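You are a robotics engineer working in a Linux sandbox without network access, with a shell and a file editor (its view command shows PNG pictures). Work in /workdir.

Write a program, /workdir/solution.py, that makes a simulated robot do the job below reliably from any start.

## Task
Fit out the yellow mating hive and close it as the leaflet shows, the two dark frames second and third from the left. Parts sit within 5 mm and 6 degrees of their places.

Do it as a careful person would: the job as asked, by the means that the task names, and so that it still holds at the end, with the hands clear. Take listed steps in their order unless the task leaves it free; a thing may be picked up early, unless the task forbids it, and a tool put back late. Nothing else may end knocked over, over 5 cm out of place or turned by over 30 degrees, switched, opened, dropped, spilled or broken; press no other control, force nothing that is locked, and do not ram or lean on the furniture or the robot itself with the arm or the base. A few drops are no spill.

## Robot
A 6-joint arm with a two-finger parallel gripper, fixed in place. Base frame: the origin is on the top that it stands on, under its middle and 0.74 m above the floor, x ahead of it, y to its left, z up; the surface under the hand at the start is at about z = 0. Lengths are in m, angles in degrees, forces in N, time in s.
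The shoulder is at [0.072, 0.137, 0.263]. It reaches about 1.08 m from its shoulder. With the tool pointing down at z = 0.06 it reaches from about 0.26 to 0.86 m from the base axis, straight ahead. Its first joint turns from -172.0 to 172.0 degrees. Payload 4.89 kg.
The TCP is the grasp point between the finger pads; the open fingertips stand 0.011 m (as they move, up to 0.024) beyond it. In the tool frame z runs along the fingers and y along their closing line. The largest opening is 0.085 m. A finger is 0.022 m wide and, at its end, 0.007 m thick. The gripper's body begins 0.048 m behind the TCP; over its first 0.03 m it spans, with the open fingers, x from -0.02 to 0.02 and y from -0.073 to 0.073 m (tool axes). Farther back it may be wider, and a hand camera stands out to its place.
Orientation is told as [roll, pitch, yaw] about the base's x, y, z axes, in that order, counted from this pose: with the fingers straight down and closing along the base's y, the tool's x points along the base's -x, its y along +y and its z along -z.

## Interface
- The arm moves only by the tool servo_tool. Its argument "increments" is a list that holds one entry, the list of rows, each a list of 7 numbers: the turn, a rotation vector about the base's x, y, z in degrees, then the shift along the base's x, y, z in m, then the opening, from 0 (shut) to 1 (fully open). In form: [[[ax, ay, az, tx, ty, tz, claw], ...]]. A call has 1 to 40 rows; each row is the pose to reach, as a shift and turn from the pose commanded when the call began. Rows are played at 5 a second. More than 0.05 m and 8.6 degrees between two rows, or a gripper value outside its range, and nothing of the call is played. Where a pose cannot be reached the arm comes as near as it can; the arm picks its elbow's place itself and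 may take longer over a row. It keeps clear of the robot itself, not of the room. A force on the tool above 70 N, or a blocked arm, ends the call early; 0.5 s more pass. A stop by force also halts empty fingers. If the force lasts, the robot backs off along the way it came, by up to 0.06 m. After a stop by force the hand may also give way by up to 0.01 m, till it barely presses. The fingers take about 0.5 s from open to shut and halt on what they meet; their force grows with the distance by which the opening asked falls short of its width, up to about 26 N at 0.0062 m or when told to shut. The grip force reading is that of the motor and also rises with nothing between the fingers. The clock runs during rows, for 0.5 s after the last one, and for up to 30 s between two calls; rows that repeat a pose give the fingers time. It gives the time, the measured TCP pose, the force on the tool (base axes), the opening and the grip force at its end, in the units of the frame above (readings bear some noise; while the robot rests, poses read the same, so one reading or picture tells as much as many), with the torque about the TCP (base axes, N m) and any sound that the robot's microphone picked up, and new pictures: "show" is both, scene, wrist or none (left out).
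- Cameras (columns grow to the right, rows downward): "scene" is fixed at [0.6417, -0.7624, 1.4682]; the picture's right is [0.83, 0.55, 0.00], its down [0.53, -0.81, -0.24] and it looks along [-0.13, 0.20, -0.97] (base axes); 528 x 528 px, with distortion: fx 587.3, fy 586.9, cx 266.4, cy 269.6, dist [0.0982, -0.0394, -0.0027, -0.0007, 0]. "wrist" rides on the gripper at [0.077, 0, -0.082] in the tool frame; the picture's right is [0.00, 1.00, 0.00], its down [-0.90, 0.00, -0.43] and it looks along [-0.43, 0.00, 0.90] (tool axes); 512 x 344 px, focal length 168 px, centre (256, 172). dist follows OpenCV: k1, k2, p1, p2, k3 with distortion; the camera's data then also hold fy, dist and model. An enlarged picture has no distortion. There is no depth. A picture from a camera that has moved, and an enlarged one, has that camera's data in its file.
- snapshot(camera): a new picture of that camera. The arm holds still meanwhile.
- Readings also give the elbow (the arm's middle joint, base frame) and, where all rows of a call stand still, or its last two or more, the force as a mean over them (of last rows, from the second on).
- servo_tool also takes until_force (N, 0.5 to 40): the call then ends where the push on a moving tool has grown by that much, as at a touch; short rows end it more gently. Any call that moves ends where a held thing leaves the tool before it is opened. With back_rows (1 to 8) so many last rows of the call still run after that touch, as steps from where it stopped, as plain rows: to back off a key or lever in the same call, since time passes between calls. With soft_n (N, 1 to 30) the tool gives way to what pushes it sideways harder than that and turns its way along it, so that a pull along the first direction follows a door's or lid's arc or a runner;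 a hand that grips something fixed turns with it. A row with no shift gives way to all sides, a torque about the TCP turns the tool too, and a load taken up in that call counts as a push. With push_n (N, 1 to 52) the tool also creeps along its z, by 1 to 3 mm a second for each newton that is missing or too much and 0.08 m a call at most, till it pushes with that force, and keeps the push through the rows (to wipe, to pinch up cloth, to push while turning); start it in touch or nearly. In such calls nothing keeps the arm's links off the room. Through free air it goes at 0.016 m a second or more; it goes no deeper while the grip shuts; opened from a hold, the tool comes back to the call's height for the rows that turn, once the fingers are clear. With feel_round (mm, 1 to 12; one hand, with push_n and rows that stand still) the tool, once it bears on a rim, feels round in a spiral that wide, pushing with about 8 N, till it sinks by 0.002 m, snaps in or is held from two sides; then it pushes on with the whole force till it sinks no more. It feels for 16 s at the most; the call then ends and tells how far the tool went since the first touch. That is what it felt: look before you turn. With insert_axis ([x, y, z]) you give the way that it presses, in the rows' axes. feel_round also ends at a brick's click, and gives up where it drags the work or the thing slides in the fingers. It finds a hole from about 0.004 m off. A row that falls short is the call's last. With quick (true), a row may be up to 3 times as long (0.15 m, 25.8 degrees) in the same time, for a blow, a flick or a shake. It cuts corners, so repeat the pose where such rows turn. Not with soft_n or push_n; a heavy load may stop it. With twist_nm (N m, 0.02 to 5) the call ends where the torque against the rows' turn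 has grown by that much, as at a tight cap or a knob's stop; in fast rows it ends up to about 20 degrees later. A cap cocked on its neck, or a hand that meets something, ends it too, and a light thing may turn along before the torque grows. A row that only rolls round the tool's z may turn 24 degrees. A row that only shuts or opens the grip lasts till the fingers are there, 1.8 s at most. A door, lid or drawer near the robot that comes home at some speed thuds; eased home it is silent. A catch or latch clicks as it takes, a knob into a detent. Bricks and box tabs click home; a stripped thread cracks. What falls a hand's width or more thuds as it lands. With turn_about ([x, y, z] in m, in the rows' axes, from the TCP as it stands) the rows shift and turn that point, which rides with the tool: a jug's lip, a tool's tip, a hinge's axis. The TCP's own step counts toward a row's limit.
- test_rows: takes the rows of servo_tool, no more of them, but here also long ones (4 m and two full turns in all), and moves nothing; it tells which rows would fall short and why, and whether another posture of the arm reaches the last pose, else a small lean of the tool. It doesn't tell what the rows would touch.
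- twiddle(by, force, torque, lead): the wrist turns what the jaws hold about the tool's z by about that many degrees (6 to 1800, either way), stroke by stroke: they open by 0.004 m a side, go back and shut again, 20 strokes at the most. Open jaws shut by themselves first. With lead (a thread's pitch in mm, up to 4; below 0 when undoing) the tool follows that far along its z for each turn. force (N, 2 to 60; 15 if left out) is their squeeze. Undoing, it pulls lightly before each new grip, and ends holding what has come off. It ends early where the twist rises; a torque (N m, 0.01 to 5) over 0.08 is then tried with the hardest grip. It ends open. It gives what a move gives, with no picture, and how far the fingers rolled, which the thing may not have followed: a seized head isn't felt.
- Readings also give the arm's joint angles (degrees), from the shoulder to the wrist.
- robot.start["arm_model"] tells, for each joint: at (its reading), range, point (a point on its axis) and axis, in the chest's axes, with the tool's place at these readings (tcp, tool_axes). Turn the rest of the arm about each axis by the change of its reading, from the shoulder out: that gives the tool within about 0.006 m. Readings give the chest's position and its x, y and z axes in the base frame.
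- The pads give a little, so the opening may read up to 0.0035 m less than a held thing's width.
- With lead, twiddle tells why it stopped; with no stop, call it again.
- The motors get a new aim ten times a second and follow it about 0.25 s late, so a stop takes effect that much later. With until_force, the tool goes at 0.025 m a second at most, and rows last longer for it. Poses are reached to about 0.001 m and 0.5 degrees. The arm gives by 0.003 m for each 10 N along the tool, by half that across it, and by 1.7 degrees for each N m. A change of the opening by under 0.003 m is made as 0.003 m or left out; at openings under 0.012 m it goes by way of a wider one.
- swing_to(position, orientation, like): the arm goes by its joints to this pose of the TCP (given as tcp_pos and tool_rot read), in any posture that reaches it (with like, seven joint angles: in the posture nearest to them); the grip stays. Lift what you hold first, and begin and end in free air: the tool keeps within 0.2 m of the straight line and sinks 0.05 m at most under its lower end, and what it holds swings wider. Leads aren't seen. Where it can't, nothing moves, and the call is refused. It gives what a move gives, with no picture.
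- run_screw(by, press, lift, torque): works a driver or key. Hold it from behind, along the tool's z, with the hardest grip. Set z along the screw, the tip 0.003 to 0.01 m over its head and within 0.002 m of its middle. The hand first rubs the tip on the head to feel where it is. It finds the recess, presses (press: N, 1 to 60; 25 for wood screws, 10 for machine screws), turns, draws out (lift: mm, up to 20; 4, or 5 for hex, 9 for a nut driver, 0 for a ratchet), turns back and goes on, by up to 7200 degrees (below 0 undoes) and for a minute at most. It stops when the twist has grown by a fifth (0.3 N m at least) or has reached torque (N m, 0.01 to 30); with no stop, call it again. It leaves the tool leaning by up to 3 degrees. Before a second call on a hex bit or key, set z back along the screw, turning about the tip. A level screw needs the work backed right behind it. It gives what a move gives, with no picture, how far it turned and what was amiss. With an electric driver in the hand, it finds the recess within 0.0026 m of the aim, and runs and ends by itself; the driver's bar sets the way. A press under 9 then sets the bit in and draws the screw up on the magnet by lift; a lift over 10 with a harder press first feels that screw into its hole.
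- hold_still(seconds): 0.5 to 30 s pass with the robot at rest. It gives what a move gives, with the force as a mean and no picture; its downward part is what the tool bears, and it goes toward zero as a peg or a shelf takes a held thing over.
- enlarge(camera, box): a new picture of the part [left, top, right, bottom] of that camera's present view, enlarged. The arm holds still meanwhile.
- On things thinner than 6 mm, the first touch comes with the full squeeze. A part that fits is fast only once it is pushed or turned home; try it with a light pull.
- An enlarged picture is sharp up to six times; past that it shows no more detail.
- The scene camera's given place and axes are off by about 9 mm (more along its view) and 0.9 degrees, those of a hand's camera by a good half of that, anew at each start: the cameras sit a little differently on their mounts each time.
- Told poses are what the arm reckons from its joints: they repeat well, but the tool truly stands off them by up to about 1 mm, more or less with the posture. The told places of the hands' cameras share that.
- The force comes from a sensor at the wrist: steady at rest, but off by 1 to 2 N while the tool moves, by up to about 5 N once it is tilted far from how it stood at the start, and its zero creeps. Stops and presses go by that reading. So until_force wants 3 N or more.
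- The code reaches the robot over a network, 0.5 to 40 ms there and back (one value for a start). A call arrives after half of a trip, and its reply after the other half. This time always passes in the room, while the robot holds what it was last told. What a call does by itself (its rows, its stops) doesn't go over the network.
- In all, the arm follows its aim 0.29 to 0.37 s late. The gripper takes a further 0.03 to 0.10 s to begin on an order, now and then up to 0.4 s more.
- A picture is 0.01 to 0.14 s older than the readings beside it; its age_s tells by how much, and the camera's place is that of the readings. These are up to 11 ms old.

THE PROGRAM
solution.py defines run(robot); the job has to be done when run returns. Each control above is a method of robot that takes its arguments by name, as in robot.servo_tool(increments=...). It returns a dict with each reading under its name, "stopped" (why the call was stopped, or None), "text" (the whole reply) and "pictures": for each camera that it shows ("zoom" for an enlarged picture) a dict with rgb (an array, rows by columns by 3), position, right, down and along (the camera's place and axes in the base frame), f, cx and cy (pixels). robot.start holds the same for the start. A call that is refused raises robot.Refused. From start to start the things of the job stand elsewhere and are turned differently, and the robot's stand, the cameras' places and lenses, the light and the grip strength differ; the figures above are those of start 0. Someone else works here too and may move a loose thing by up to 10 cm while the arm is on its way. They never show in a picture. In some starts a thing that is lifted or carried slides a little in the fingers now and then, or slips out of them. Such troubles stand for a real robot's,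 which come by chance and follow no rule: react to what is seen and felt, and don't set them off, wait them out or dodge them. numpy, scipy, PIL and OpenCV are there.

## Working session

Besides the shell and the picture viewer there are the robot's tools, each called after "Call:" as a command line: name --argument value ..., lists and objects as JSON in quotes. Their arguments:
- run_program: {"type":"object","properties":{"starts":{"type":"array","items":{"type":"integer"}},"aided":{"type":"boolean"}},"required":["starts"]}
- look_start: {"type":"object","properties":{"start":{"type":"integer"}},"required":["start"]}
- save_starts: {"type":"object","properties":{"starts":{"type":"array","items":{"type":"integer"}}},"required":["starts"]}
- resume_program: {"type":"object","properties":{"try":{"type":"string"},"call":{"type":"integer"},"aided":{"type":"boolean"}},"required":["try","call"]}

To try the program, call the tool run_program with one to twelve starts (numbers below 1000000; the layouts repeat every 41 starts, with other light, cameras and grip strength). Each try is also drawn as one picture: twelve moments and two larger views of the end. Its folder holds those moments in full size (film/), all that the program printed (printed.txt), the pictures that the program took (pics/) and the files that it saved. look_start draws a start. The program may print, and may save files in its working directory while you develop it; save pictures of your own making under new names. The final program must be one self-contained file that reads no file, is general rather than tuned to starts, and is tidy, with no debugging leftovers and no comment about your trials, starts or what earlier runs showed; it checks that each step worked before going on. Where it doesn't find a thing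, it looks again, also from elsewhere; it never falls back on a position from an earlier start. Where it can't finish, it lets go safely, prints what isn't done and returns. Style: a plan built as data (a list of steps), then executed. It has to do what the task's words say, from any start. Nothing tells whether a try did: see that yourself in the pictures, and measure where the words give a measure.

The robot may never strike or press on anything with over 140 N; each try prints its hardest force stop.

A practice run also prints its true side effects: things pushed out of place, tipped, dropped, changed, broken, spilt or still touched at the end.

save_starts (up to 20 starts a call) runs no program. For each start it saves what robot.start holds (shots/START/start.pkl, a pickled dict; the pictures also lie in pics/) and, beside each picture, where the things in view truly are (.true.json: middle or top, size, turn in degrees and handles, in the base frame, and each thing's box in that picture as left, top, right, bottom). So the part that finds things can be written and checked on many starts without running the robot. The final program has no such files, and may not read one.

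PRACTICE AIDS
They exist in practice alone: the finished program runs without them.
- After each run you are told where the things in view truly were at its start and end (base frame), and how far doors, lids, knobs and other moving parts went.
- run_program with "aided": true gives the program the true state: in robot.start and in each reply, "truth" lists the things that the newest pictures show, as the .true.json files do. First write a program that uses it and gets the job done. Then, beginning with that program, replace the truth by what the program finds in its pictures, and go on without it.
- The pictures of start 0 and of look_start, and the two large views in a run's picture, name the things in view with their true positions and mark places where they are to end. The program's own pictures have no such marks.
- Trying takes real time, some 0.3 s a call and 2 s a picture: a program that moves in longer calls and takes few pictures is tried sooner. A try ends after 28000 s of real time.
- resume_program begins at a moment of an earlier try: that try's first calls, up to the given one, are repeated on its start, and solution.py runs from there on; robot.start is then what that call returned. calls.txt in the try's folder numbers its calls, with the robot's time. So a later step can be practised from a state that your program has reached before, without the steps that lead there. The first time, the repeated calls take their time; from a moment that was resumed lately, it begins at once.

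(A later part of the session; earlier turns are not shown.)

```bash
cd /workdir && ls && wc -l src/*.py && cat build.py && cat src/a_head.py src/b_geom.py src/c_colours.py src/d_shapes.py
```

```text
build.py
dev.py
dv.py
exp
lib.py
m1.py
m10.py
m2.py
m3.py
m4.py
m5.py
m6.py
m7.py
m8.py
m9.py
mfit.py
mont.py
pics
runs
shots
solution.py
src
start0
t1.py
t10.py
t11.py
t2.py
t3.py
t4.py
t5.py
t6.py
t7.py
t8.py
t9.py
tmp
v1.py
v2.py
v3.py
v4.py
v5.py
v6.py
v7.py
   22 src/a_head.py
  150 src/b_geom.py
   55 src/c_colours.py
  111 src/d_shapes.py
  161 src/e_sight.py
   89 src/f_search.py
  165 src/g_arm.py
  108 src/h_bench.py
   75 src/i_things.py
  122 src/j_find.py
  165 src/k_choose.py
  194 src/l_hands.py
   71 src/m_leaflet.py
   52 src/z_main.py
 1540 total
# build.py [tail.py ...]: src modules (+ dev tails) -> solution.py
import glob,sys
txt=''.join(open(f).read() for f in sorted(glob.glob('/workdir/src/*.py')))
for f in sys.argv[1:]: txt+='\n\n'+open(f).read()
open('/workdir/solution.py','w').write(txt); compile(txt,'solution.py','exec'); print(txt.count('\n'),'lines')
"""Fit out the mating hive and close it, in the order of the leaflet.

Every part is found with the wrist camera, by matching a solid model to the colours and edges
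in the pictures. Grasps are chosen with a model of the arm and hand, and parts are set down by
feel. PLAN, at the end of the file, lists the steps. Lengths are in m and angles in degrees,
but the solid models are written in mm.
"""
import itertools
from collections import namedtuple
from functools import cached_property, lru_cache

import cv2
import numpy as np
from scipy.ndimage import distance_transform_edt, maximum_filter, minimum_filter
from scipy.spatial import ConvexHull, Delaunay
from scipy.spatial.transform import Rotation, Slerp

MM = 0.001


class Trouble(Exception):
    """A step did not go as it should."""
# ---------------------------------------------------------------- poses and solids

def shift(x=0.0, y=0.0, z=0.0):
    pose = np.eye(4)
    pose[:3, 3] = x, y, z
    return pose


def turn(axis, degrees):
    i, j = {"x": (1, 2), "y": (2, 0), "z": (0, 1)}[axis]
    c, s = np.cos(np.radians(degrees)), np.sin(np.radians(degrees))
    pose = np.eye(4)
    pose[i, i], pose[i, j], pose[j, i], pose[j, j] = c, -s, s, c
    return pose


def twist(step):
    """The pose made of a shift (the first three numbers) and a rotation vector in radians."""
    pose = shift(*step[:3])
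    pose[:3, :3] = Rotation.from_rotvec(step[3:]).as_matrix()
    return pose


def inverse(pose):
    result = np.eye(4)
    result[:3, :3] = pose[:3, :3].T
    result[:3, 3] = -pose[:3, :3].T @ pose[:3, 3]
    return result


def apply(pose, points):
    return np.asarray(points, float) @ pose[:3, :3].T + pose[:3, 3]


def unit(vectors):
    return vectors / np.maximum(np.linalg.norm(vectors, axis=-1, keepdims=True), 1e-12)


def heading(vector):
    return np.degrees(np.arctan2(vector[1], vector[0]))


def angle_between(a, b):
    return np.degrees(np.arccos(np.clip(unit(np.asarray(a, float)) @ unit(np.asarray(b, float)), -1, 1)))


def rotation_between(a, b):
    """The rotation vector, in degrees about the base's axes, that turns pose a into pose b."""
    return Rotation.from_matrix(b[:3, :3] @ a[:3, :3].T).as_rotvec(degrees=True)


def box(colour, xs, ys, zs):
    return colour, np.array(list(itertools.product(xs, ys, zs)), float)


def prism(colour, axis, span, outline):
    """A convex outline in the two other axes, drawn out along the given one."""
    return colour, np.array([np.insert(np.array(corner, float), "xyz".index(axis), end)
                             for end in span for corner in outline])


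def drum(colour, rings, x=0.0, y=0.0, sides=24):
    """A round solid through (diameter, height) rings."""
    angles = np.arange(sides) * 2 * np.pi / sides
    return colour, np.array([(x + d / 2 * np.cos(a), y + d / 2 * np.sin(a), z) for d, z in rings for a in angles])


def both(low, high):
    """A span and its mirror image."""
    return (low, high), (-high, -low)


class Shape:
    """A union of coloured convex solids."""

    def __init__(self, solids):
        planes, colours, edges, self.first = [], [], [], []
        self.solids = [corners * MM for _, corners in solids]
        for (colour, _), corners in zip(solids, self.solids):
            faces = ConvexHull(corners).equations
            faces = faces[np.unique(np.round(faces * [1e3, 1e3, 1e3, 1e5]) + 0.0, axis=0, return_index=True)[1]]
            touches = (np.abs(corners @ faces[:, :3].T + faces[:, 3]) < 1e-6).astype(int)
            edges += [(corners[i], corners[j]) for i, j in np.argwhere(np.triu(touches @ touches.T >= 2, 1))]
            self.first.append(len(colours))
            planes.append(faces)
            colours += [list(COLOURS).index(colour)] * len(faces)
        self.planes, self.colours, self.edges = np.vstack(planes), np.array(colours), np.array(edges)
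        self.owners = np.searchsorted(self.first, np.arange(len(colours)), side="right") - 1
        self.corners = np.vstack(self.solids)
        self.low, self.high = self.corners.min(0), self.corners.max(0)
        self.middle = (self.low + self.high) / 2
        self.radius = np.linalg.norm(self.corners - self.middle, axis=1).max()
        self.wire = np.unique(self.along_edges(0.005, ends=True)[0].round(5), axis=0)

    def along_edges(self, spacing, ends=False):
        """Points along all edges, with the edges' directions."""
        start, run = self.edges[:, 0], self.edges[:, 1] - self.edges[:, 0]
        counts = np.maximum(1, np.round(np.linalg.norm(run, axis=1) / spacing)).astype(int)
        edge = np.repeat(np.arange(len(run)), counts + ends)
        rank = np.arange(len(edge)) - np.searchsorted(edge, edge)
        share = (rank + (0 if ends else 0.5)) / counts[edge]
        return start[edge] + run[edge] * share[:, None], unit(run[edge])

    def cast(self, origins, rays):
        """How far each ray goes till it meets the shape, and the face that it meets."""
        slope = rays @ self.planes[:, :3].T
        slope[np.abs(slope) < 1e-9] = 1e-9
        reach = -(origins @ self.planes[:, :3].T + self.planes[:, 3]) / slope
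        entries = np.where(slope < 0, reach, -np.inf)
        enter = np.maximum.reduceat(entries, self.first, axis=1)
        leave = np.minimum.reduceat(np.where(slope > 0, reach, np.inf), self.first, axis=1)
        enter[(enter > leave) | (enter <= 0)] = np.inf
        return enter.min(1), np.where(self.owners == enter.argmin(1)[:, None], entries, -np.inf).argmax(1)

    def outline(self, origin, spacing):
        """The edges that show from `origin`: points, the way across, and the colour on each side (-1 beyond)."""
        points, directions = self.along_edges(spacing)
        ranges = np.linalg.norm(points - origin, axis=1)
        across = unit(np.cross(points - origin, directions))
        shows, adjoins, faces = True, False, []
        for side in (-8e-5, 8e-5):
            reach, face = self.cast(origin, unit(points + side * across - origin))
            in_plane = np.abs((points * self.planes[face, :3]).sum(1) + self.planes[face, 3]) < 2e-5
            here = in_plane & (np.abs(reach - ranges) < 0.002)
            shows, adjoins = shows & (here | (reach > ranges)), adjoins | here
            faces.append(np.where(np.isfinite(reach), face, -1))
        faces = np.column_stack(faces)
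        colours = np.where(faces < 0, -1, self.colours[faces])
        smooth = (colours[:, 0] == colours[:, 1]) & (self.planes[faces, :3].prod(1).sum(1) > 0.88)
        keep = shows & adjoins & ~smooth
        return points[keep], across[keep], colours[keep]

    def distance(self, points):
        """A lower bound on each point's distance from the shape, negative inside it."""
        heights = points @ self.planes[:, :3].T + self.planes[:, 3]
        return np.maximum.reduceat(heights, self.first, axis=1).min(1)


def gap(shape_a, pose_a, shape_b, pose_b, enough=0.02):
    """The clearance between two shapes, counted up to `enough`."""
    least = enough
    relative = inverse(pose_b) @ pose_a
    corners = apply(relative, shape_a.corners)
    if (corners.min(0) > shape_b.high + enough).any() or (corners.max(0) < shape_b.low - enough).any():
        return least
    for points, shape in ((apply(relative, shape_a.wire), shape_b), (apply(inverse(relative), shape_b.wire), shape_a)):
        near = ((points > shape.low - enough) & (points < shape.high + enough)).all(1)
        if near.any():
            least = min(least, shape.distance(points[near]).min())
    return least


# ---------------------------------------------------------------- colours

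# Each colour: how much it scatters, and its RGB values from shade to full light.
COLOURS = {
    "table": (1.0, [(82, 70, 52), (222, 205, 181)]),
    "white": (1.0, [(71, 70, 60), (252, 250, 236), (255, 255, 255)]),
    "black": (1.2, [(0, 0, 0), (45, 48, 48)]),
    "dark": (1.0, [(26, 16, 2), (50, 35, 12), (84, 65, 37), (110, 90, 62)]),
    "brown": (1.2, [(58, 35, 3), (95, 60, 18), (145, 100, 50)]),
    "comb": (1.0, [(31, 16, 0), (73, 51, 13)]),
    "pale": (1.3, [(62, 45, 6), (108, 80, 24), (143, 112, 52), (170, 145, 97), (250, 220, 158)]),
    "cork": (1.2, [(127, 95, 43), (153, 120, 68), (180, 140, 81), (203, 157, 90)]),
    "wax": (1.6, [(71, 55, 3), (132, 105, 17), (173, 143, 50)]),
    "yellow": (1.5, [(82, 58, 1), (140, 108, 6), (190, 152, 20), (230, 192, 48)]),
    "orange": (1.8, [(48, 22, 0), (135, 86, 9), (209, 133, 19), (250, 170, 35)]),
    "red": (3.5, [(80, 14, 2), (148, 39, 21), (173, 54, 40), (186, 91, 86)]),
    "green": (1.5, [(0, 10, 0), (0, 27, 4), (28, 69, 27), (74, 132, 86)]),
    "pine": (1.3, [(12, 30, 5), (33, 64, 38), (53, 90, 66), (102, 127, 112)]),
    "blue": (1.3, [(28, 33, 30), (70, 76, 76), (146, 161, 168), (181, 197, 203)]),
    "cloth": (3.0, [(20, 59, 83), (62, 110, 143), (96, 152, 194)]),
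}
TABLE_TINT = np.array([167, 155, 136])
COLOUR_AXES = np.array([[0, 1, 0], [0, 1, -1], [1, -1, 0]]) / np.array([[14.0], [6.0], [4.0]])


def likeness(rgb):
    """How like each of the colours each RGB value is, from 0 to 1."""
    seen = (rgb @ COLOUR_AXES.T).astype(np.float32)
    result = np.zeros((len(seen), len(COLOURS)), np.float32)
    for number, (scatter, shades) in enumerate(COLOURS.values()):
        shades = (shades @ COLOUR_AXES.T).astype(np.float32)
        for start, run in zip(shades, np.diff(shades, axis=0)):
            miss = seen - start - np.clip((seen - start) @ run / (run @ run), 0, 1)[:, None] * run
            result[:, number] = np.maximum(result[:, number], (1 + (miss ** 2).sum(1) / (3 * scatter ** 2)) ** -2.5)
    return result


def white_balance(rgb):
    """The gains that give the commonest light tint in a sample of pixels the colour of the table."""
    light = rgb[(rgb[:, 1] > 115) & (rgb.max(1) < 250) & (rgb.min(1) > 60)]
    wanted = np.log(TABLE_TINT / light)
    wanted -= wanted[:, [1]]
    trials = np.array([(r, 0, b) for r, b in itertools.product(np.arange(-0.12, 0.12, 0.006), repeat=2)])
    votes = [np.exp(-((wanted - trial) ** 2).sum(1) / 0.02 ** 2).sum() + 1 for trial in trials]
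    return np.exp(trials[np.argmax(votes * np.exp(-(trials ** 2).sum(1) / 0.14 ** 2))])


def make_palette(gains):
    """For 64 levels of red, green and blue: the chance that a pixel shows each of the colours."""
    levels = np.arange(64) * 4 + 1.5
    like = likeness(np.stack(np.meshgrid(levels, levels, levels, indexing="ij"), -1).reshape(-1, 3) * gains)
    second, best = np.sort(like, axis=1)[:, -2:, None].transpose(1, 0, 2)
    return like / (like + 0.5 * np.where(like == best, second, best) + 0.02)


# ---------------------------------------------------------------- what the things look like

NOTCHES = [-97.1 + 31.06 * i for i in range(5)]
EXCLUDER_NOTCH, FEEDER_X, ENTRANCE_X = 56.1, 91.0, -35.0
FLOOR_Z, RIM_Z, SPACER_Z, LEDGE_Z = 12.0, 98.0, 104.3, 110.6
BIG_HOLE_X, SMALL_HOLE_X = 90.0, -50.6


def hive_solids():
    """The hive body: x runs to the right for someone who faces the entrance, y away from them."""
    solids = [box("pale", (-125, 125), (-62.4, 62.4), (0, FLOOR_Z)),
              box("pale", (ENTRANCE_X - 50, ENTRANCE_X + 50), (-100, -62.4), (0, FLOOR_Z))]
    stops = [-113] + [x + side for x in NOTCHES for side in (-8.8, 8.8)]
    stops += [EXCLUDER_NOTCH - 6.8, EXCLUDER_NOTCH + 6.8, 113]
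    for sign in (-1, 1):
        wall = sign * 52.1, sign * 62.4
        solids.append(box("yellow", (-115, 115), wall, (FLOOR_Z, RIM_Z)))
        solids.append(box("yellow", (sign * 115, sign * 125), (-62.4, 62.4), (FLOOR_Z, LEDGE_Z)))
        lip = [(121.1, LEDGE_Z), (125, LEDGE_Z), (125, 117.8), (123.9, 117.8), (121.1, 114)]
        solids.append(prism("yellow", "y", (-62.4, 62.4), [(sign * x, z) for x, z in lip]))
        post = [(58.5, RIM_Z), (62.4, RIM_Z), (62.4, 117.8), (61.5, 117.8), (58.5, 114)]
        solids += [prism("yellow", "x", xs, [(sign * y, z) for y, z in post]) for xs in both(110, 121.1)]
        for a, b in zip(stops[::2], stops[1::2]):
            solids.append(prism("pale", "y", wall, [(a, RIM_Z), (b, RIM_Z), (b, 101), (b - 3, SPACER_Z),
                                                    (a + 3, SPACER_Z), (a, 101)]))
        guide = [(25.8, FLOOR_Z), (32.1, FLOOR_Z), (32.1, 48.3), (28.3, 48.3), (25.8, 45.5)]
        solids.append(prism("pale", "y", (-73.5, -62.4), [(ENTRANCE_X + sign * x, z) for x, z in guide]))
        solids.append(prism("pale", "x", (ENTRANCE_X + sign * 19, ENTRANCE_X + sign * 25.8),
                            [(-73.5, FLOOR_Z), (-69.4, FLOOR_Z), (-69.4, 45.5), (-72, 48.3), (-73.5, 48.3)]))
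    colour, disc = drum("cloth", [(40, -62.9), (40, -62.4)], 60.2, 53, sides=16)
    return solids + [(colour, disc[:, [0, 2, 1]])]


def frame_solids(wood, sheet):
    return [box(wood, (-8, 8), (-60, 60), (76, 88)), box(wood, (-6, 6), (-49, 49), (0, 6)),
            box(sheet, (-3, 3), (-43, 43), (6, 76))] + [box(wood, (-6, 6), ys, (6, 76)) for ys in both(43, 49)]


def sheet_solids():
    """The leaflet's sheet, in strips; it leans back by 30 degrees."""
    face = np.linspace((-96.8, 2.8), (53.3, 265.4), 4)
    return [prism("white", "x", (-210, 210), [a, b, b + (2.9, -1.6), a + (2.9, -1.6)]) for a, b in zip(face, face[1:])]


def rack_solids():
    solids = [box("dark", (-149, 149), (-249, 71), (0, 8))]
    for ys in both(51.5, 62):
        solids.append(box("dark", (-134, 134), ys, (79, 92)))
        solids += [box("dark", (x - 13.5, x + 13.5), ys, (92, 99)) for x in range(-90, 91, 45)]
        solids += [box("dark", xs, ys, (8, 99)) for xs in both(120, 134)]
    return solids


HIVE = Shape(hive_solids())
SHEET = Shape(sheet_solids())
LEAFLET = Shape(sheet_solids() + [box("white", (-210, 210), (-95, 96), (0, 4))]
                + [prism("white", "x", xs, [(-93, 4), (96, 4), (26, 213)]) for xs in both(124, 127)])
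RACK = Shape(rack_solids())
TRAY = Shape([box("dark", (-149, 149), (-159.6, 159.6), (0, 8)), drum("dark", [(26, 8), (26, 53.5)], 35.5, 119, 16),
              drum("black", [(13, 53.5), (13, 53.6)], 35.5, 119, 16)]
             + [box("dark", (16, 75), (25 + a, 25 + b), (8, 25)) for a, b in both(3, 8.8)])
BASIN = Shape([box("white", (-140, 140), (-105, 105), (0, 5)), drum("cloth", [(150, 5), (130, 50)], sides=8)]
              + [box("white", (-145, 145), ys, (5, 98)) for ys in both(105, 111)]
              + [box("white", xs, (-105, 105), (5, 98)) for xs in both(140, 146)])
STAND = Shape([box("black", (-140, 155), (-215, 150), (70, 100)), drum("black", [(260, 0), (260, 70)], sides=12),
               drum("black", [(150, 100), (130, 330)], 60, 0, 12), drum("black", [(90, 100), (90, 900)], -90, -160, 8)])
UPPER_LIMB = Shape([drum("white", [(120, -490), (120, 65)], 0, 138, 8), box("black", (-60, 60), (0, 205), (-485, -365))])
SLIDE = Shape([box("red", (-25, 25), (-4.8, 0), (9.4, 50)), box("red", (-7.5, 7.5), (-27.7, -4.8), (34.3, 50))]
              + [prism("red", "y", (-4.8, 0), [(k * 6, 9.4), (k * 25, 9.4), (k * 25, 1.5), (k * 23.5, 0), (k * 6, 0)])
                 for k in (-1, 1)])
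FEEDER = Shape([box("green", (-20.5, 20.5), (-50, 50), (0, 3)), box("green", (-17.5, 17.5), (-5, 5), (3, 96))]
               + [box("green", xs, (-50, 50), (3, 60)) for xs in both(17.5, 20.5)]
               + [box("green", (-17.5, 17.5), ys, (3, 60)) for ys in both(47, 50)])
CANDY = Shape([box("white", (-14.2, 14.2), (-16.7, 16.7), (0, 89.7))])
EXCLUDER = Shape([box("blue", (-6, 6), (-60, 60), (82, 94)), box("blue", (-1.5, 1.5), (-50, 50), (0, 82))])
PALE_FRAME = Shape(frame_solids("pale", "wax"))
DARK_FRAME = Shape(frame_solids("brown", "comb"))
CROWN = Shape([box("pale", (-120, 120), (-57.5, 57.5), (0, 8)), box("brown", (-20, 34), (-8, 8), (8, 22)),
               drum("dark", [(24, -0.05), (24, 8.05)], BIG_HOLE_X, sides=16),
               drum("dark", [(14, -0.05), (14, 8.05)], SMALL_HOLE_X, sides=16)])
CORK = Shape([drum("cork", [(32, 8), (32, 20), (30.5, 21)]), drum("cork", [(21, 0), (23, 8)])])
CAGE = Shape([drum("orange", [(22, 44), (22, 57), (20.5, 58)]), drum("orange", [(12, 0), (12, 44)], sides=16)])
ROOF = Shape([box("pine", (-134, 134), (-71.5, 71.5), (0, 47)), box("pale", (-93, 93), (-9, 9), (47, 62))])

FULL_OPENING = 0.085


def fingertip(opening):
    """How far the fingertips stand beyond the TCP: they swing forward as they shut."""
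    return np.sqrt(0.0571 ** 2 - (opening / 2 - 0.005) ** 2) - 0.0323


@lru_cache(maxsize=None)
def hand_shape(opening_mm):
    half, tip = opening_mm / 2, fingertip(opening_mm * MM) / MM
    solids = [box("black", (-30, 30), (-38, 38), (-100, -64)), drum("black", [(80, -150), (80, -100)], sides=12),
              box("black", (40, 100), (-45, 45), (-120, -80))]
    for sign in (-1, 1):
        for width, outline in (
                (11, [(half, tip), (half + 7, tip), (half + 8, tip - 37.5), (half, tip - 37.5)]),
                (11, [(half + 7, tip - 8), (half + 12.5, tip - 10), (half + 30, tip - 50), (half + 1, tip - 50)]),
                (19.5, [(half + 2, tip - 41), (half + 14, tip - 41), (20, -82), (6, -76)]),
                (14, [(half + 29, tip - 48), (half + 16, tip - 52), (30, -92), (66 + half / 6, -92), (66 + half / 6, -70)])):
            solids.append(prism("black", "x", (-width, width), [(sign * y, z) for y, z in outline]))
    return Shape(solids)


def hand(opening):
    return hand_shape(round(opening / MM))
```

```bash
cd /workdir && cat src/e_sight.py src/f_search.py src/g_arm.py
```

```text
# ---------------------------------------------------------------- matching solids to pictures

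class Camera:
    """What is learnt about the wrist camera: how it sits on its mount, and its colour cast."""

    def __init__(self):
        self.correction = np.zeros(6)
        self.palette = None

    def balance(self, views):
        """Learn the colour cast from the table top in these views."""
        ground = np.array([(r * np.cos(a), r * np.sin(a), 0) for r in np.arange(0.3, 0.95, 0.015)
                           for a in np.radians(np.arange(-80, 30, 1.5))])
        samples = [view.sample(view.project(ground)[None], 1)[0, view.frames(view.project(ground))] for view in views]
        self.palette = make_palette(white_balance(np.vstack(samples)))

    def chances(self, rgb, colours):
        """The chance that each pixel shows the colour of that number."""
        code = np.clip(rgb, 0, 255).astype(np.int32) >> 2
        return self.palette[code[..., 0] << 12 | code[..., 1] << 6 | code[..., 2], colours]


class View:
    """A picture, with the place it was taken from and the hand (and its load) in the foreground."""

    def __init__(self, picture, camera, foreground):
        self.camera, self.foreground, self.rgb = camera, foreground, picture["rgb"]
        self.focal, self.centre = picture["f"], np.array([picture["cx"], picture["cy"]]) - 0.5
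        self.size = np.array(self.rgb.shape[1::-1])
        self.mount = shift(*picture["position"])
        axes = np.column_stack([picture[axis] for axis in ("right", "down", "along")])
        self.mount[:3, :3] = Rotation.from_matrix(axes).as_matrix()
        self.blurs = {}

    @property
    def pose(self):
        return self.mount @ twist(self.camera.correction)

    def in_front_of(self, shape):
        return [body for body in self.foreground if body[0] is not shape]

    def project(self, points):
        local = apply(inverse(self.pose), points)
        return self.centre + self.focal * local[..., :2] / np.maximum(local[..., 2:], 1e-4)

    def frames(self, pixels, margin=3):
        return ((pixels > margin) & (pixels < self.size - 1 - margin)).all(-1)

    @cached_property
    def free_range(self):
        """For blocks of 8 by 8 pixels: how far the view is free of the foreground."""
        columns, rows = np.meshgrid(*(np.arange(0, size, 8) + 3.5 for size in self.size))
        rays = unit(np.column_stack([(np.column_stack([columns.ravel(), rows.ravel()]) - self.centre) / self.focal,
                                     np.ones(rows.size)]))
        eyes = [(shape, inverse(pose) @ self.pose) for shape, pose in self.foreground]
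        ranges = np.min([shape.cast(eye[:3, 3], rays @ eye[:3, :3].T)[0] for shape, eye in eyes], axis=0)
        return minimum_filter(ranges.reshape(rows.shape), 3)

    def shows(self, points, pixels):
        blocks = pixels.clip(0, self.size - 1).astype(int) // 8
        ranges = np.linalg.norm(points - self.mount[:3, 3], axis=-1)
        return self.frames(pixels) & (ranges < self.free_range[blocks[..., 1], blocks[..., 0]])

    def sample(self, pixels, blur):
        blur = round(max(blur, 0.6), 1)
        if blur not in self.blurs:
            self.blurs[blur] = cv2.GaussianBlur(self.rgb.astype(np.float32), (0, 0), blur)
        return cv2.remap(self.blurs[blur], pixels.astype(np.float32), None, cv2.INTER_CUBIC,
                         borderMode=cv2.BORDER_REPLICATE)


def unhidden(points, origin, bodies):
    """Which of the points show from `origin` past the (shape, pose) bodies."""
    free = np.ones(len(points), bool)
    ranges = np.linalg.norm(points - origin, axis=1)
    rays = unit(points - origin)
    for shape, pose in bodies:
        middle = apply(pose, shape.middle) - origin
        near = free & (np.linalg.norm(np.cross(rays, middle), axis=1) < shape.radius)
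        if near.any():
            free[near] = shape.cast(apply(inverse(pose), origin), rays[near] @ pose[:3, :3])[0] > ranges[near] - MM
    return free


def visible_edges(view, shape, pose, others):
    origin = view.pose[:3, 3]
    pixel = np.linalg.norm(apply(pose, shape.middle) - origin) / view.focal
    points, across, colours = shape.outline(apply(inverse(pose), origin), max(4 * pixel, shape.radius / 40))
    keep = view.frames(view.project(apply(pose, points)))
    keep[keep] = unhidden(apply(pose, points[keep]), origin, view.in_front_of(shape) + others)
    return points[keep], across[keep], colours[keep]


def seek_edges(view, pixels, normals, colours, width):
    """Along each normal: how far off an edge between the expected colours lies, and how sure that is."""
    step = max(0.5, width / 4)
    offsets = step * np.arange(-14, 15)
    lines = pixels[:, None] + offsets[:, None] * normals[:, None]
    aside = 1.5 * step * normals[:, None, ::-1] * [1, -1]
    profile = sum(view.sample(lines + k * aside, 0.7 * step) for k in (-1, 0, 1)) / 3
    slope = np.linalg.norm(profile[:, 2:] - profile[:, :-2], axis=2)
    before, here, after = slope[:, 2:-4], slope[:, 3:-3], slope[:, 4:-2]
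    at = offsets[4:-4] + step * np.clip(0.5 * (before - after) / np.minimum(before - 2 * here + after, -1e-6), -1, 1)
    strength = np.where((here > before) & (here >= after), here ** 2 / (here ** 2 + 7 ** 2), 0)
    reach = int(np.clip(round(2 / step), 2, 4))
    agreement = 1.0
    for side, seen in enumerate((profile[:, 4 - reach:25 - reach], profile[:, 4 + reach:25 + reach])):
        chance = view.camera.chances(seen, colours[:, [side]].clip(0) + (colours[:, [side]] < 0) * colours[:, [1 - side]])
        agreement = agreement * np.where(colours[:, [side]] < 0, 1 - 0.75 * chance, 0.05 + 0.95 * chance)
    weights = strength * agreement * np.exp(-0.5 * (at / width) ** 2)
    return (weights * at).sum(1) / (weights.sum(1) + 1e-9), weights.max(1)


Match = namedtuple("Match", "pose quality support")


def fit(shape, pose, views, leeway, reach, others=(), axes=np.eye(3), calibrate=False):
    """Move the shape till its edges lie on those in the views.

    `leeway` is how far it may be off, in three shifts (mm) and three turns along and about `axes`;
    `reach` is how far edges are first looked for. With `calibrate`, the camera's mount is fitted too.
    """
    camera, others = views[0].camera, list(others)
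    spread = np.concatenate([np.multiply(leeway, [MM] * 3 + [np.radians(1)] * 3),
                             np.array([4 * MM, 4 * MM, 6 * MM, 0.012, 0.012, 0.012]) * (1 if calibrate else 1e-6)])
    moved = np.concatenate([np.zeros(6), camera.correction * calibrate])
    widths = list(np.geomspace(reach, 0.4 * MM, 2 + int(2.5 * np.log(reach / (0.4 * MM))))) + [0.4 * MM]
    for round_, width in enumerate([reach] + widths):
        if round_ % 3 == 0:
            edges = [visible_edges(view, shape, pose, others) for view in views]
        middle = apply(pose, shape.middle)
        normal, pull, scores = np.diag(spread ** -2.0), -moved / spread ** 2, [np.zeros(0)]
        for view, (points, across, colours) in zip(views, edges):
            if len(points) < 4:
                continue
            points, across = apply(pose, points), across @ pose[:3, :3].T
            eye = view.pose
            pixel = np.linalg.norm(points - eye[:3, 3], axis=1).mean() / view.focal
            pixels = view.project(points)
            motion = (view.project(points + 1e-5 * across) - pixels) / 1e-5
            tangent = view.project(points + 1e-5 * np.cross(across, unit(points - eye[:3, 3]))) - pixels
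            normals = unit(tangent[:, ::-1] * [1, -1])
            gain = (motion * normals).sum(1)
            normals, gain = normals * np.sign(gain)[:, None], np.abs(gain)
            offsets, sure = seek_edges(view, pixels, normals, colours, max(width / pixel, 1.2))
            rows = np.hstack([across @ axes, np.cross(points - middle, across) @ axes,
                              -across @ eye[:3, :3], -np.cross(points - eye[:3, 3], across) @ eye[:3, :3]])
            noise = (0.6 * pixel) ** 2 + (0.3 * MM) ** 2 + (0.5 * width) ** 2
            weights = sure / (sure + 0.2) * min(1, 60 / len(points)) / noise
            normal += rows.T @ (rows * weights[:, None])
            pull += rows.T @ (weights * offsets / gain)
            scores.append(sure[colours[:, 0] != colours[:, 1]])
        step = np.linalg.solve(normal, pull)
        moved += step
        pose = shift(*middle) @ twist(np.concatenate([axes @ step[:3], axes @ step[3:6]])) @ shift(*-middle) @ pose
        if calibrate:
            camera.correction = moved[6:].copy()
    scores = np.concatenate(scores)
    return Match(pose, scores.sum() / (len(scores) + 5), len(scores))


# ---------------------------------------------------------------- searching the table top

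def resting(shape, attitude):
    """The pose of a shape in that attitude, with its middle over the origin and its foot at z = 0."""
    middle = apply(attitude, shape.middle)
    return shift(-middle[0], -middle[1], -apply(attitude, shape.corners)[:, 2].min()) @ attitude


def template(shape, pose, cell):
    """Weighted points that should show a colour, and points round the outline that should not."""
    count = int(shape.radius / cell) + 3
    grid = np.mgrid[-count:count + 1, -count:count + 1, 2:3].reshape(3, -1).T * [cell, cell, shape.radius]
    eyes = [shift(*apply(pose, shape.middle)) @ turn("z", azimuth) @ turn("x", lean)
            for azimuth, lean in [(0, 0)] + [(azimuth, 30) for azimuth in range(0, 360, 60)]]
    surface = []
    for eye in eyes:
        local = inverse(pose) @ eye
        reach, face = shape.cast(apply(local, grid), np.tile(-local[:3, 2], (len(grid), 1)))
        hit = np.isfinite(reach)
        surface.append(np.column_stack([apply(eye, grid[hit]) - reach[hit, None] * eye[:3, 2], shape.colours[face[hit]]]))
    top, around = surface[0], apply(eyes[0], grid)[:, :2]
    apart = np.linalg.norm(around[:, None] - top[:, :2], axis=2)
    ring = (apart.min(1) > 1.2 * cell) & (apart.min(1) < 2.6 * cell)
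    outside = np.column_stack([around[ring], top[apart[ring].argmin(1), 2:]])
    inside = top[apart[ring].min(0) < 3.7 * cell]
    groups = [np.random.default_rng(0).permutation(group)[:120] for group in (np.vstack(surface), inside, outside)]
    weights = [np.full(len(group), weight / len(group)) for group, weight in zip(groups, (0.5, 0.5, -0.7))]
    return np.vstack(groups)[:, :3], np.vstack(groups)[:, 3].astype(int), np.concatenate(weights)


def colour_slice(views, xs, ys, height, colour):
    """The chance of a colour at each point of a level plane, as a mean over the views."""
    plane = np.stack(np.broadcast_arrays(xs[:, None], ys, height), axis=-1)
    total, count = 0.0, 0.8
    for view in views:
        pixels = view.project(plane).clip(-9, 9999)
        shows = view.shows(plane, pixels)
        total, count = total + shows * view.camera.chances(view.sample(pixels, 0.7), colour), count + shows
    return (total / count).astype(np.float32)


def search(shape, attitudes, views, centre, span, floor, most):
    """The likeliest poses of a shape that rests at the height `floor`, within `span` of `centre`."""
    cell = np.clip(shape.radius / 13, 0.0025, 0.012)
    inner, margin = int(span / cell), int(shape.radius / cell) + 5
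    xs, ys = (middle + cell * np.arange(-inner - margin, inner + margin + 1) for middle in centre[:2])
    layer = lru_cache(None)(lambda level, colour: colour_slice(views, xs, ys, floor + level * 2 * cell, colour))
    found = []
    for attitude in attitudes:
        pose = resting(shape, attitude)
        points, colours, weights = template(shape, pose, cell)
        layers = [weight * layer(level, colour) for level, colour, weight
                  in zip(np.round(points[:, 2] / (2 * cell)), colours, weights)]
        yaws = np.arange(0, 360, 8)
        scores = np.zeros((len(yaws), 2 * inner + 1, 2 * inner + 1), np.float32)
        for score, yaw in zip(scores, yaws):
            for image, (i, j) in zip(layers, np.round(apply(turn("z", yaw), points)[:, :2] / cell).astype(int) + margin):
                score += image[i:i + 2 * inner + 1, j:j + 2 * inner + 1]
        peaks = np.argwhere((scores == maximum_filter(scores, (7, 9, 9), mode=("wrap", "nearest", "nearest"))) & (scores > 0.06))
        found += [(scores[k, i, j], shift(xs[i + margin], ys[j + margin], floor) @ turn("z", yaws[k]) @ pose)
                  for k, i, j in peaks]
    poses = []
    for _, pose in sorted(found, key=lambda item: -item[0]):
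        if len(poses) < most and all(misfit(shape, pose, other) > 1.7 * cell for other in poses):
            poses.append(pose)
    return poses


def misfit(shape, pose, other):
    """How far the shape in one pose sticks out of itself in the other; none for a turn that it is alike in."""
    return shape.distance(apply(inverse(other) @ pose, shape.corners)).max()


def cover(shape, pose, views, others=()):
    """How far the surface of a shape has its own colours in the views, from 0 to 1."""
    chances = [np.zeros(3)]
    for view in views:
        eye = view.pose[:3, 3]
        aims = np.random.default_rng(0).uniform(shape.low, shape.high, (150, 3))
        rays = unit(aims - apply(inverse(pose), eye))
        reach, face = shape.cast(apply(inverse(pose), eye), rays)
        hit = np.isfinite(reach)
        points, colours = eye + reach[hit, None] * rays[hit] @ pose[:3, :3].T, shape.colours[face[hit]]
        keep = view.frames(view.project(points)) & unhidden(points, eye, view.in_front_of(shape) + list(others))
        if keep.any():
            chances.append(view.camera.chances(view.sample(view.project(points[keep])[None], 0.7)[0], colours[keep]))
    return np.concatenate(chances).mean()


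# ---------------------------------------------------------------- the arm

HUB = np.array([0.06, 0.0, 0.263])
UPPER_ARM, FOREARM, SIDE_STEP, WRIST_STEP, TOOL_LENGTH = 0.425, 0.392, 0.134, 0.1, 0.242
JOINT_LIMITS = np.array([(-165, 165), (-85, 105), (16, 158), (-55, 260), (20, 160), (-170, 170)]).T
DOWN = turn("y", 180)
CAMERA_IN_TOOL = shift(0.077, 0, -0.082) @ turn("y", -25.5) @ turn("z", 90)


def arm_frames(joints):
    """The frames of the shoulder, elbow, wrist, wrist centre and tool."""
    shoulder = shift(*HUB) @ turn("z", joints[0])
    elbow = shoulder @ turn("y", joints[1]) @ shift(z=UPPER_ARM)
    wrist = elbow @ turn("y", joints[2]) @ shift(z=FOREARM) @ turn("y", -joints[3])
    centre = wrist @ shift(WRIST_STEP, SIDE_STEP)
    tool = centre @ turn("x", 90 - joints[4]) @ turn("z", -joints[5]) @ DOWN @ shift(z=TOOL_LENGTH)
    return shoulder, elbow, wrist, centre, tool


def tool_pose(joints):
    return arm_frames(joints)[-1]


def joints_for(tool):
    """The joint angles that give this pose of the tool, or None."""
    centre = tool[:3, 3] - TOOL_LENGTH * tool[:3, 2] - HUB
    radius = np.hypot(*centre[:2])
    if radius < SIDE_STEP + 0.05:
        return None
    base = heading(centre) - np.degrees(np.arcsin(SIDE_STEP / radius))
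    axes = turn("z", -base) @ tool @ DOWN
    pitch, lean, roll = np.arctan2(axes[0, 2], axes[2, 2]), -np.arcsin(axes[1, 2]), np.arctan2(axes[1, 0], axes[1, 1])
    out = np.sqrt(radius ** 2 - SIDE_STEP ** 2) - WRIST_STEP * np.cos(pitch)
    up = centre[2] + WRIST_STEP * np.sin(pitch)
    bend = np.arccos(np.clip((out ** 2 + up ** 2 - UPPER_ARM ** 2 - FOREARM ** 2) / (2 * UPPER_ARM * FOREARM), -1, 1))
    lift = np.arctan2(out, up) - np.arctan2(FOREARM * np.sin(bend), UPPER_ARM + FOREARM * np.cos(bend))
    joints = np.array([base, *np.degrees([lift, bend, lift + bend - pitch, np.pi / 2 - lean, -roll])])
    return joints if ((joints > JOINT_LIMITS[0]) & (joints < JOINT_LIMITS[1])).all() else None


def limbs(joints):
    """The arm as capsules: end, end and radius."""
    shoulder, elbow, wrist, centre, tool = arm_frames(joints)
    ends = [(shoulder, (0, 0.06, 0), shoulder, (0, 0.158, 0), 0.064), (shoulder, (0, 0.138, 0), elbow, (0, 0.138, 0), 0.074),
            (elbow, (0, 0.007, 0), wrist, (0, 0.007, 0), 0.055), (wrist, (0, -0.03, 0), wrist, (0, 0.15, 0), 0.05),
            (centre, (-0.12, 0, 0), centre, (0.02, 0, 0), 0.05), (tool, (0, 0, -0.27), tool, (0, 0, -0.17), 0.05)]
    return [(apply(a, at_a), apply(b, at_b), radius) for a, at_a, b, at_b, radius in ends]


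def capsule_gap(points, start, end, radius):
    run = end - start
    along = np.clip((points - start) @ run / (run @ run), 0, 1)
    return np.sqrt(((points - start - along[:, None] * run) ** 2).sum(1).min()) - radius


class Room:
    """The (shape, pose) bodies that are to be kept clear of, with the table and the robot's stand."""

    ENOUGH = 0.03

    def __init__(self, bodies):
        self.bodies, self.sweeps = list(bodies) + [(STAND, np.eye(4))], {}
        self.wires = [apply(pose, shape.wire) for shape, pose in self.bodies]
        self.lows, self.highs = (np.array([end(wire, axis=0) for wire in self.wires]) for end in (np.min, np.max))

    def near(self, points, reach):
        return np.flatnonzero(((points.min(0) - reach < self.highs) & (points.max(0) + reach > self.lows)).all(1))

    def gap_to(self, shape, pose, table=True):
        corners = apply(pose, shape.corners)
        gaps = [gap(shape, pose, *self.bodies[i], self.ENOUGH) for i in self.near(corners, self.ENOUGH)]
        return min(gaps + [self.ENOUGH] + [corners[:, 2].min()] * table)

    def gap_to_arm(self, joints, carried=()):
        """The clearance of the arm from the bodies, and from what the wrist carries."""
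        least, tool = self.ENOUGH, tool_pose(joints)
        for number, (start, end, radius) in enumerate(limbs(joints)):
            wires = [self.wires[i] for i in self.near(np.array([start, end]), radius + self.ENOUGH)
                     if number > 1 or self.bodies[i][0] is not STAND]
            wires += [apply(tool @ pose, shape.wire[::3]) for shape, pose in carried if number < 3]
            least = min([least, min(start[2], end[2]) - radius] + [capsule_gap(wire, start, end, radius) for wire in wires])
        return least

    def shoulder_is_free(self, base):
        if base not in self.sweeps:
            self.sweeps[base] = self.gap_to_arm(np.array([base, -10, 70, 60, 90, 0])) > 0.002
        return self.sweeps[base]

    def clearance(self, joints, carried):
        """The clearance of the whole robot; that of the big limbs counts threefold."""
        tool = tool_pose(joints)
        return min([3 * self.gap_to_arm(joints, carried)] + [self.gap_to(shape, tool @ pose) for shape, pose in carried])

    def route(self, start, goal, carried):
        """Joint angles to pass through on a free way from start to goal, or None."""
        margin = min(0.02, *(self.clearance(end, carried) - 0.002 for end in (start, goal)))
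        raised = np.array([0, -1, 0, -1, 0, 0])
        tucked = [np.array([end[0], 0, 80, 80, 90, end[5]]) for end in (start, goal)]
        ways = [[start, goal]] + [[start, start + raised * angle, goal + raised * angle, goal] for angle in (8, 16, 28)]
        for way in ways + [[start, *tucked, goal]]:
            steps = np.vstack([np.linspace(a, b, int(np.abs(b - a).max() / 2) + 2) for a, b in zip(way, way[1:])])
            if all(self.clearance(joints, carried) > margin for joints in steps[::2]):
                return steps
        return None


class Arm:
    """Moves the robot and keeps its latest readings."""

    def __init__(self, robot):
        self.robot, self.opening = robot, FULL_OPENING
        self.note(robot.start)

    def note(self, reply):
        self.reply, self.width = reply, reply["grip_width"]
        self.pose = shift(*reply["tcp_pos"])
        self.pose[:3, :3] = Rotation.from_euler("xyz", reply["tool_rot"], degrees=True).as_matrix() @ DOWN[:3, :3]
        self.joints = np.delete(reply["joint angles"], 2)
        return reply.get("stopped")

    def play(self, poses, **guards):
        """Pass through the poses, one a row. Tells why the robot stopped on the way, if it did."""
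        origin, rows = self.pose, []
        for number, pose in enumerate(poses, 1):
            rows.append([*rotation_between(origin, pose), *(pose - origin)[:3, 3], self.opening / FULL_OPENING])
            if len(rows) == 40 or np.linalg.norm(rows[-1][:3]) > 150 or number == len(poses):
                stopped = self.note(self.robot.servo_tool(increments=[np.array(rows).tolist()], **guards))
                if stopped:
                    return stopped
                origin, rows = pose, []
        return None

    def follow(self, poses, speed, **guards):
        """Go along a chain of poses, easing in and out."""
        poses = [self.pose] + list(poses)
        lengths = [max(np.linalg.norm((b - a)[:3, 3]), np.linalg.norm(rotation_between(a, b)) / 200, 1e-6)
                   for a, b in zip(poses, poses[1:])]
        marks = np.concatenate([[0], np.cumsum(lengths)])
        count = int(marks[-1] / (speed * 0.2)) + (3 if speed > 0.03 else 1)
        paces = np.minimum(np.minimum(np.arange(1, count + 1), np.arange(count, 0, -1)), 3 if speed > 0.03 else 1)
        at = np.minimum(marks[-1] * np.cumsum(paces) / paces.sum(), marks[-1])
        rows = np.tile(np.eye(4), (count, 1, 1))
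        rows[:, :3, :3] = Slerp(marks, Rotation.from_matrix(np.array(poses)[:, :3, :3]))(at).as_matrix()
        rows[:, :3, 3] = np.column_stack([np.interp(at, marks, np.array(poses)[:, axis, 3]) for axis in range(3)])
        return self.play([*rows, rows[-1]], **guards)

    def move(self, pose, speed=0.08, **guards):
        return self.follow([pose], speed, **guards)

    def swing(self, steps, speed=0.17):
        stopped = self.follow([tool_pose(joints) for joints in steps[1:]], speed)
        if stopped:
            raise Trouble(f"the arm was stopped on its way ({stopped})")

    def set_fingers(self, opening):
        self.opening = float(np.clip(opening, 0, FULL_OPENING))
        return self.play([self.pose] * 3)

    def straighten_wrist(self):
        """Bring the wrist to the posture that joints_for plans with."""
        if self.joints[4] < 0:
            like = np.insert(joints_for(self.pose), 2, 0).tolist()
            self.note(self.robot.swing_to(position=self.pose[:3, 3].tolist(), orientation=list(self.reply["tool_rot"]), like=like))
```

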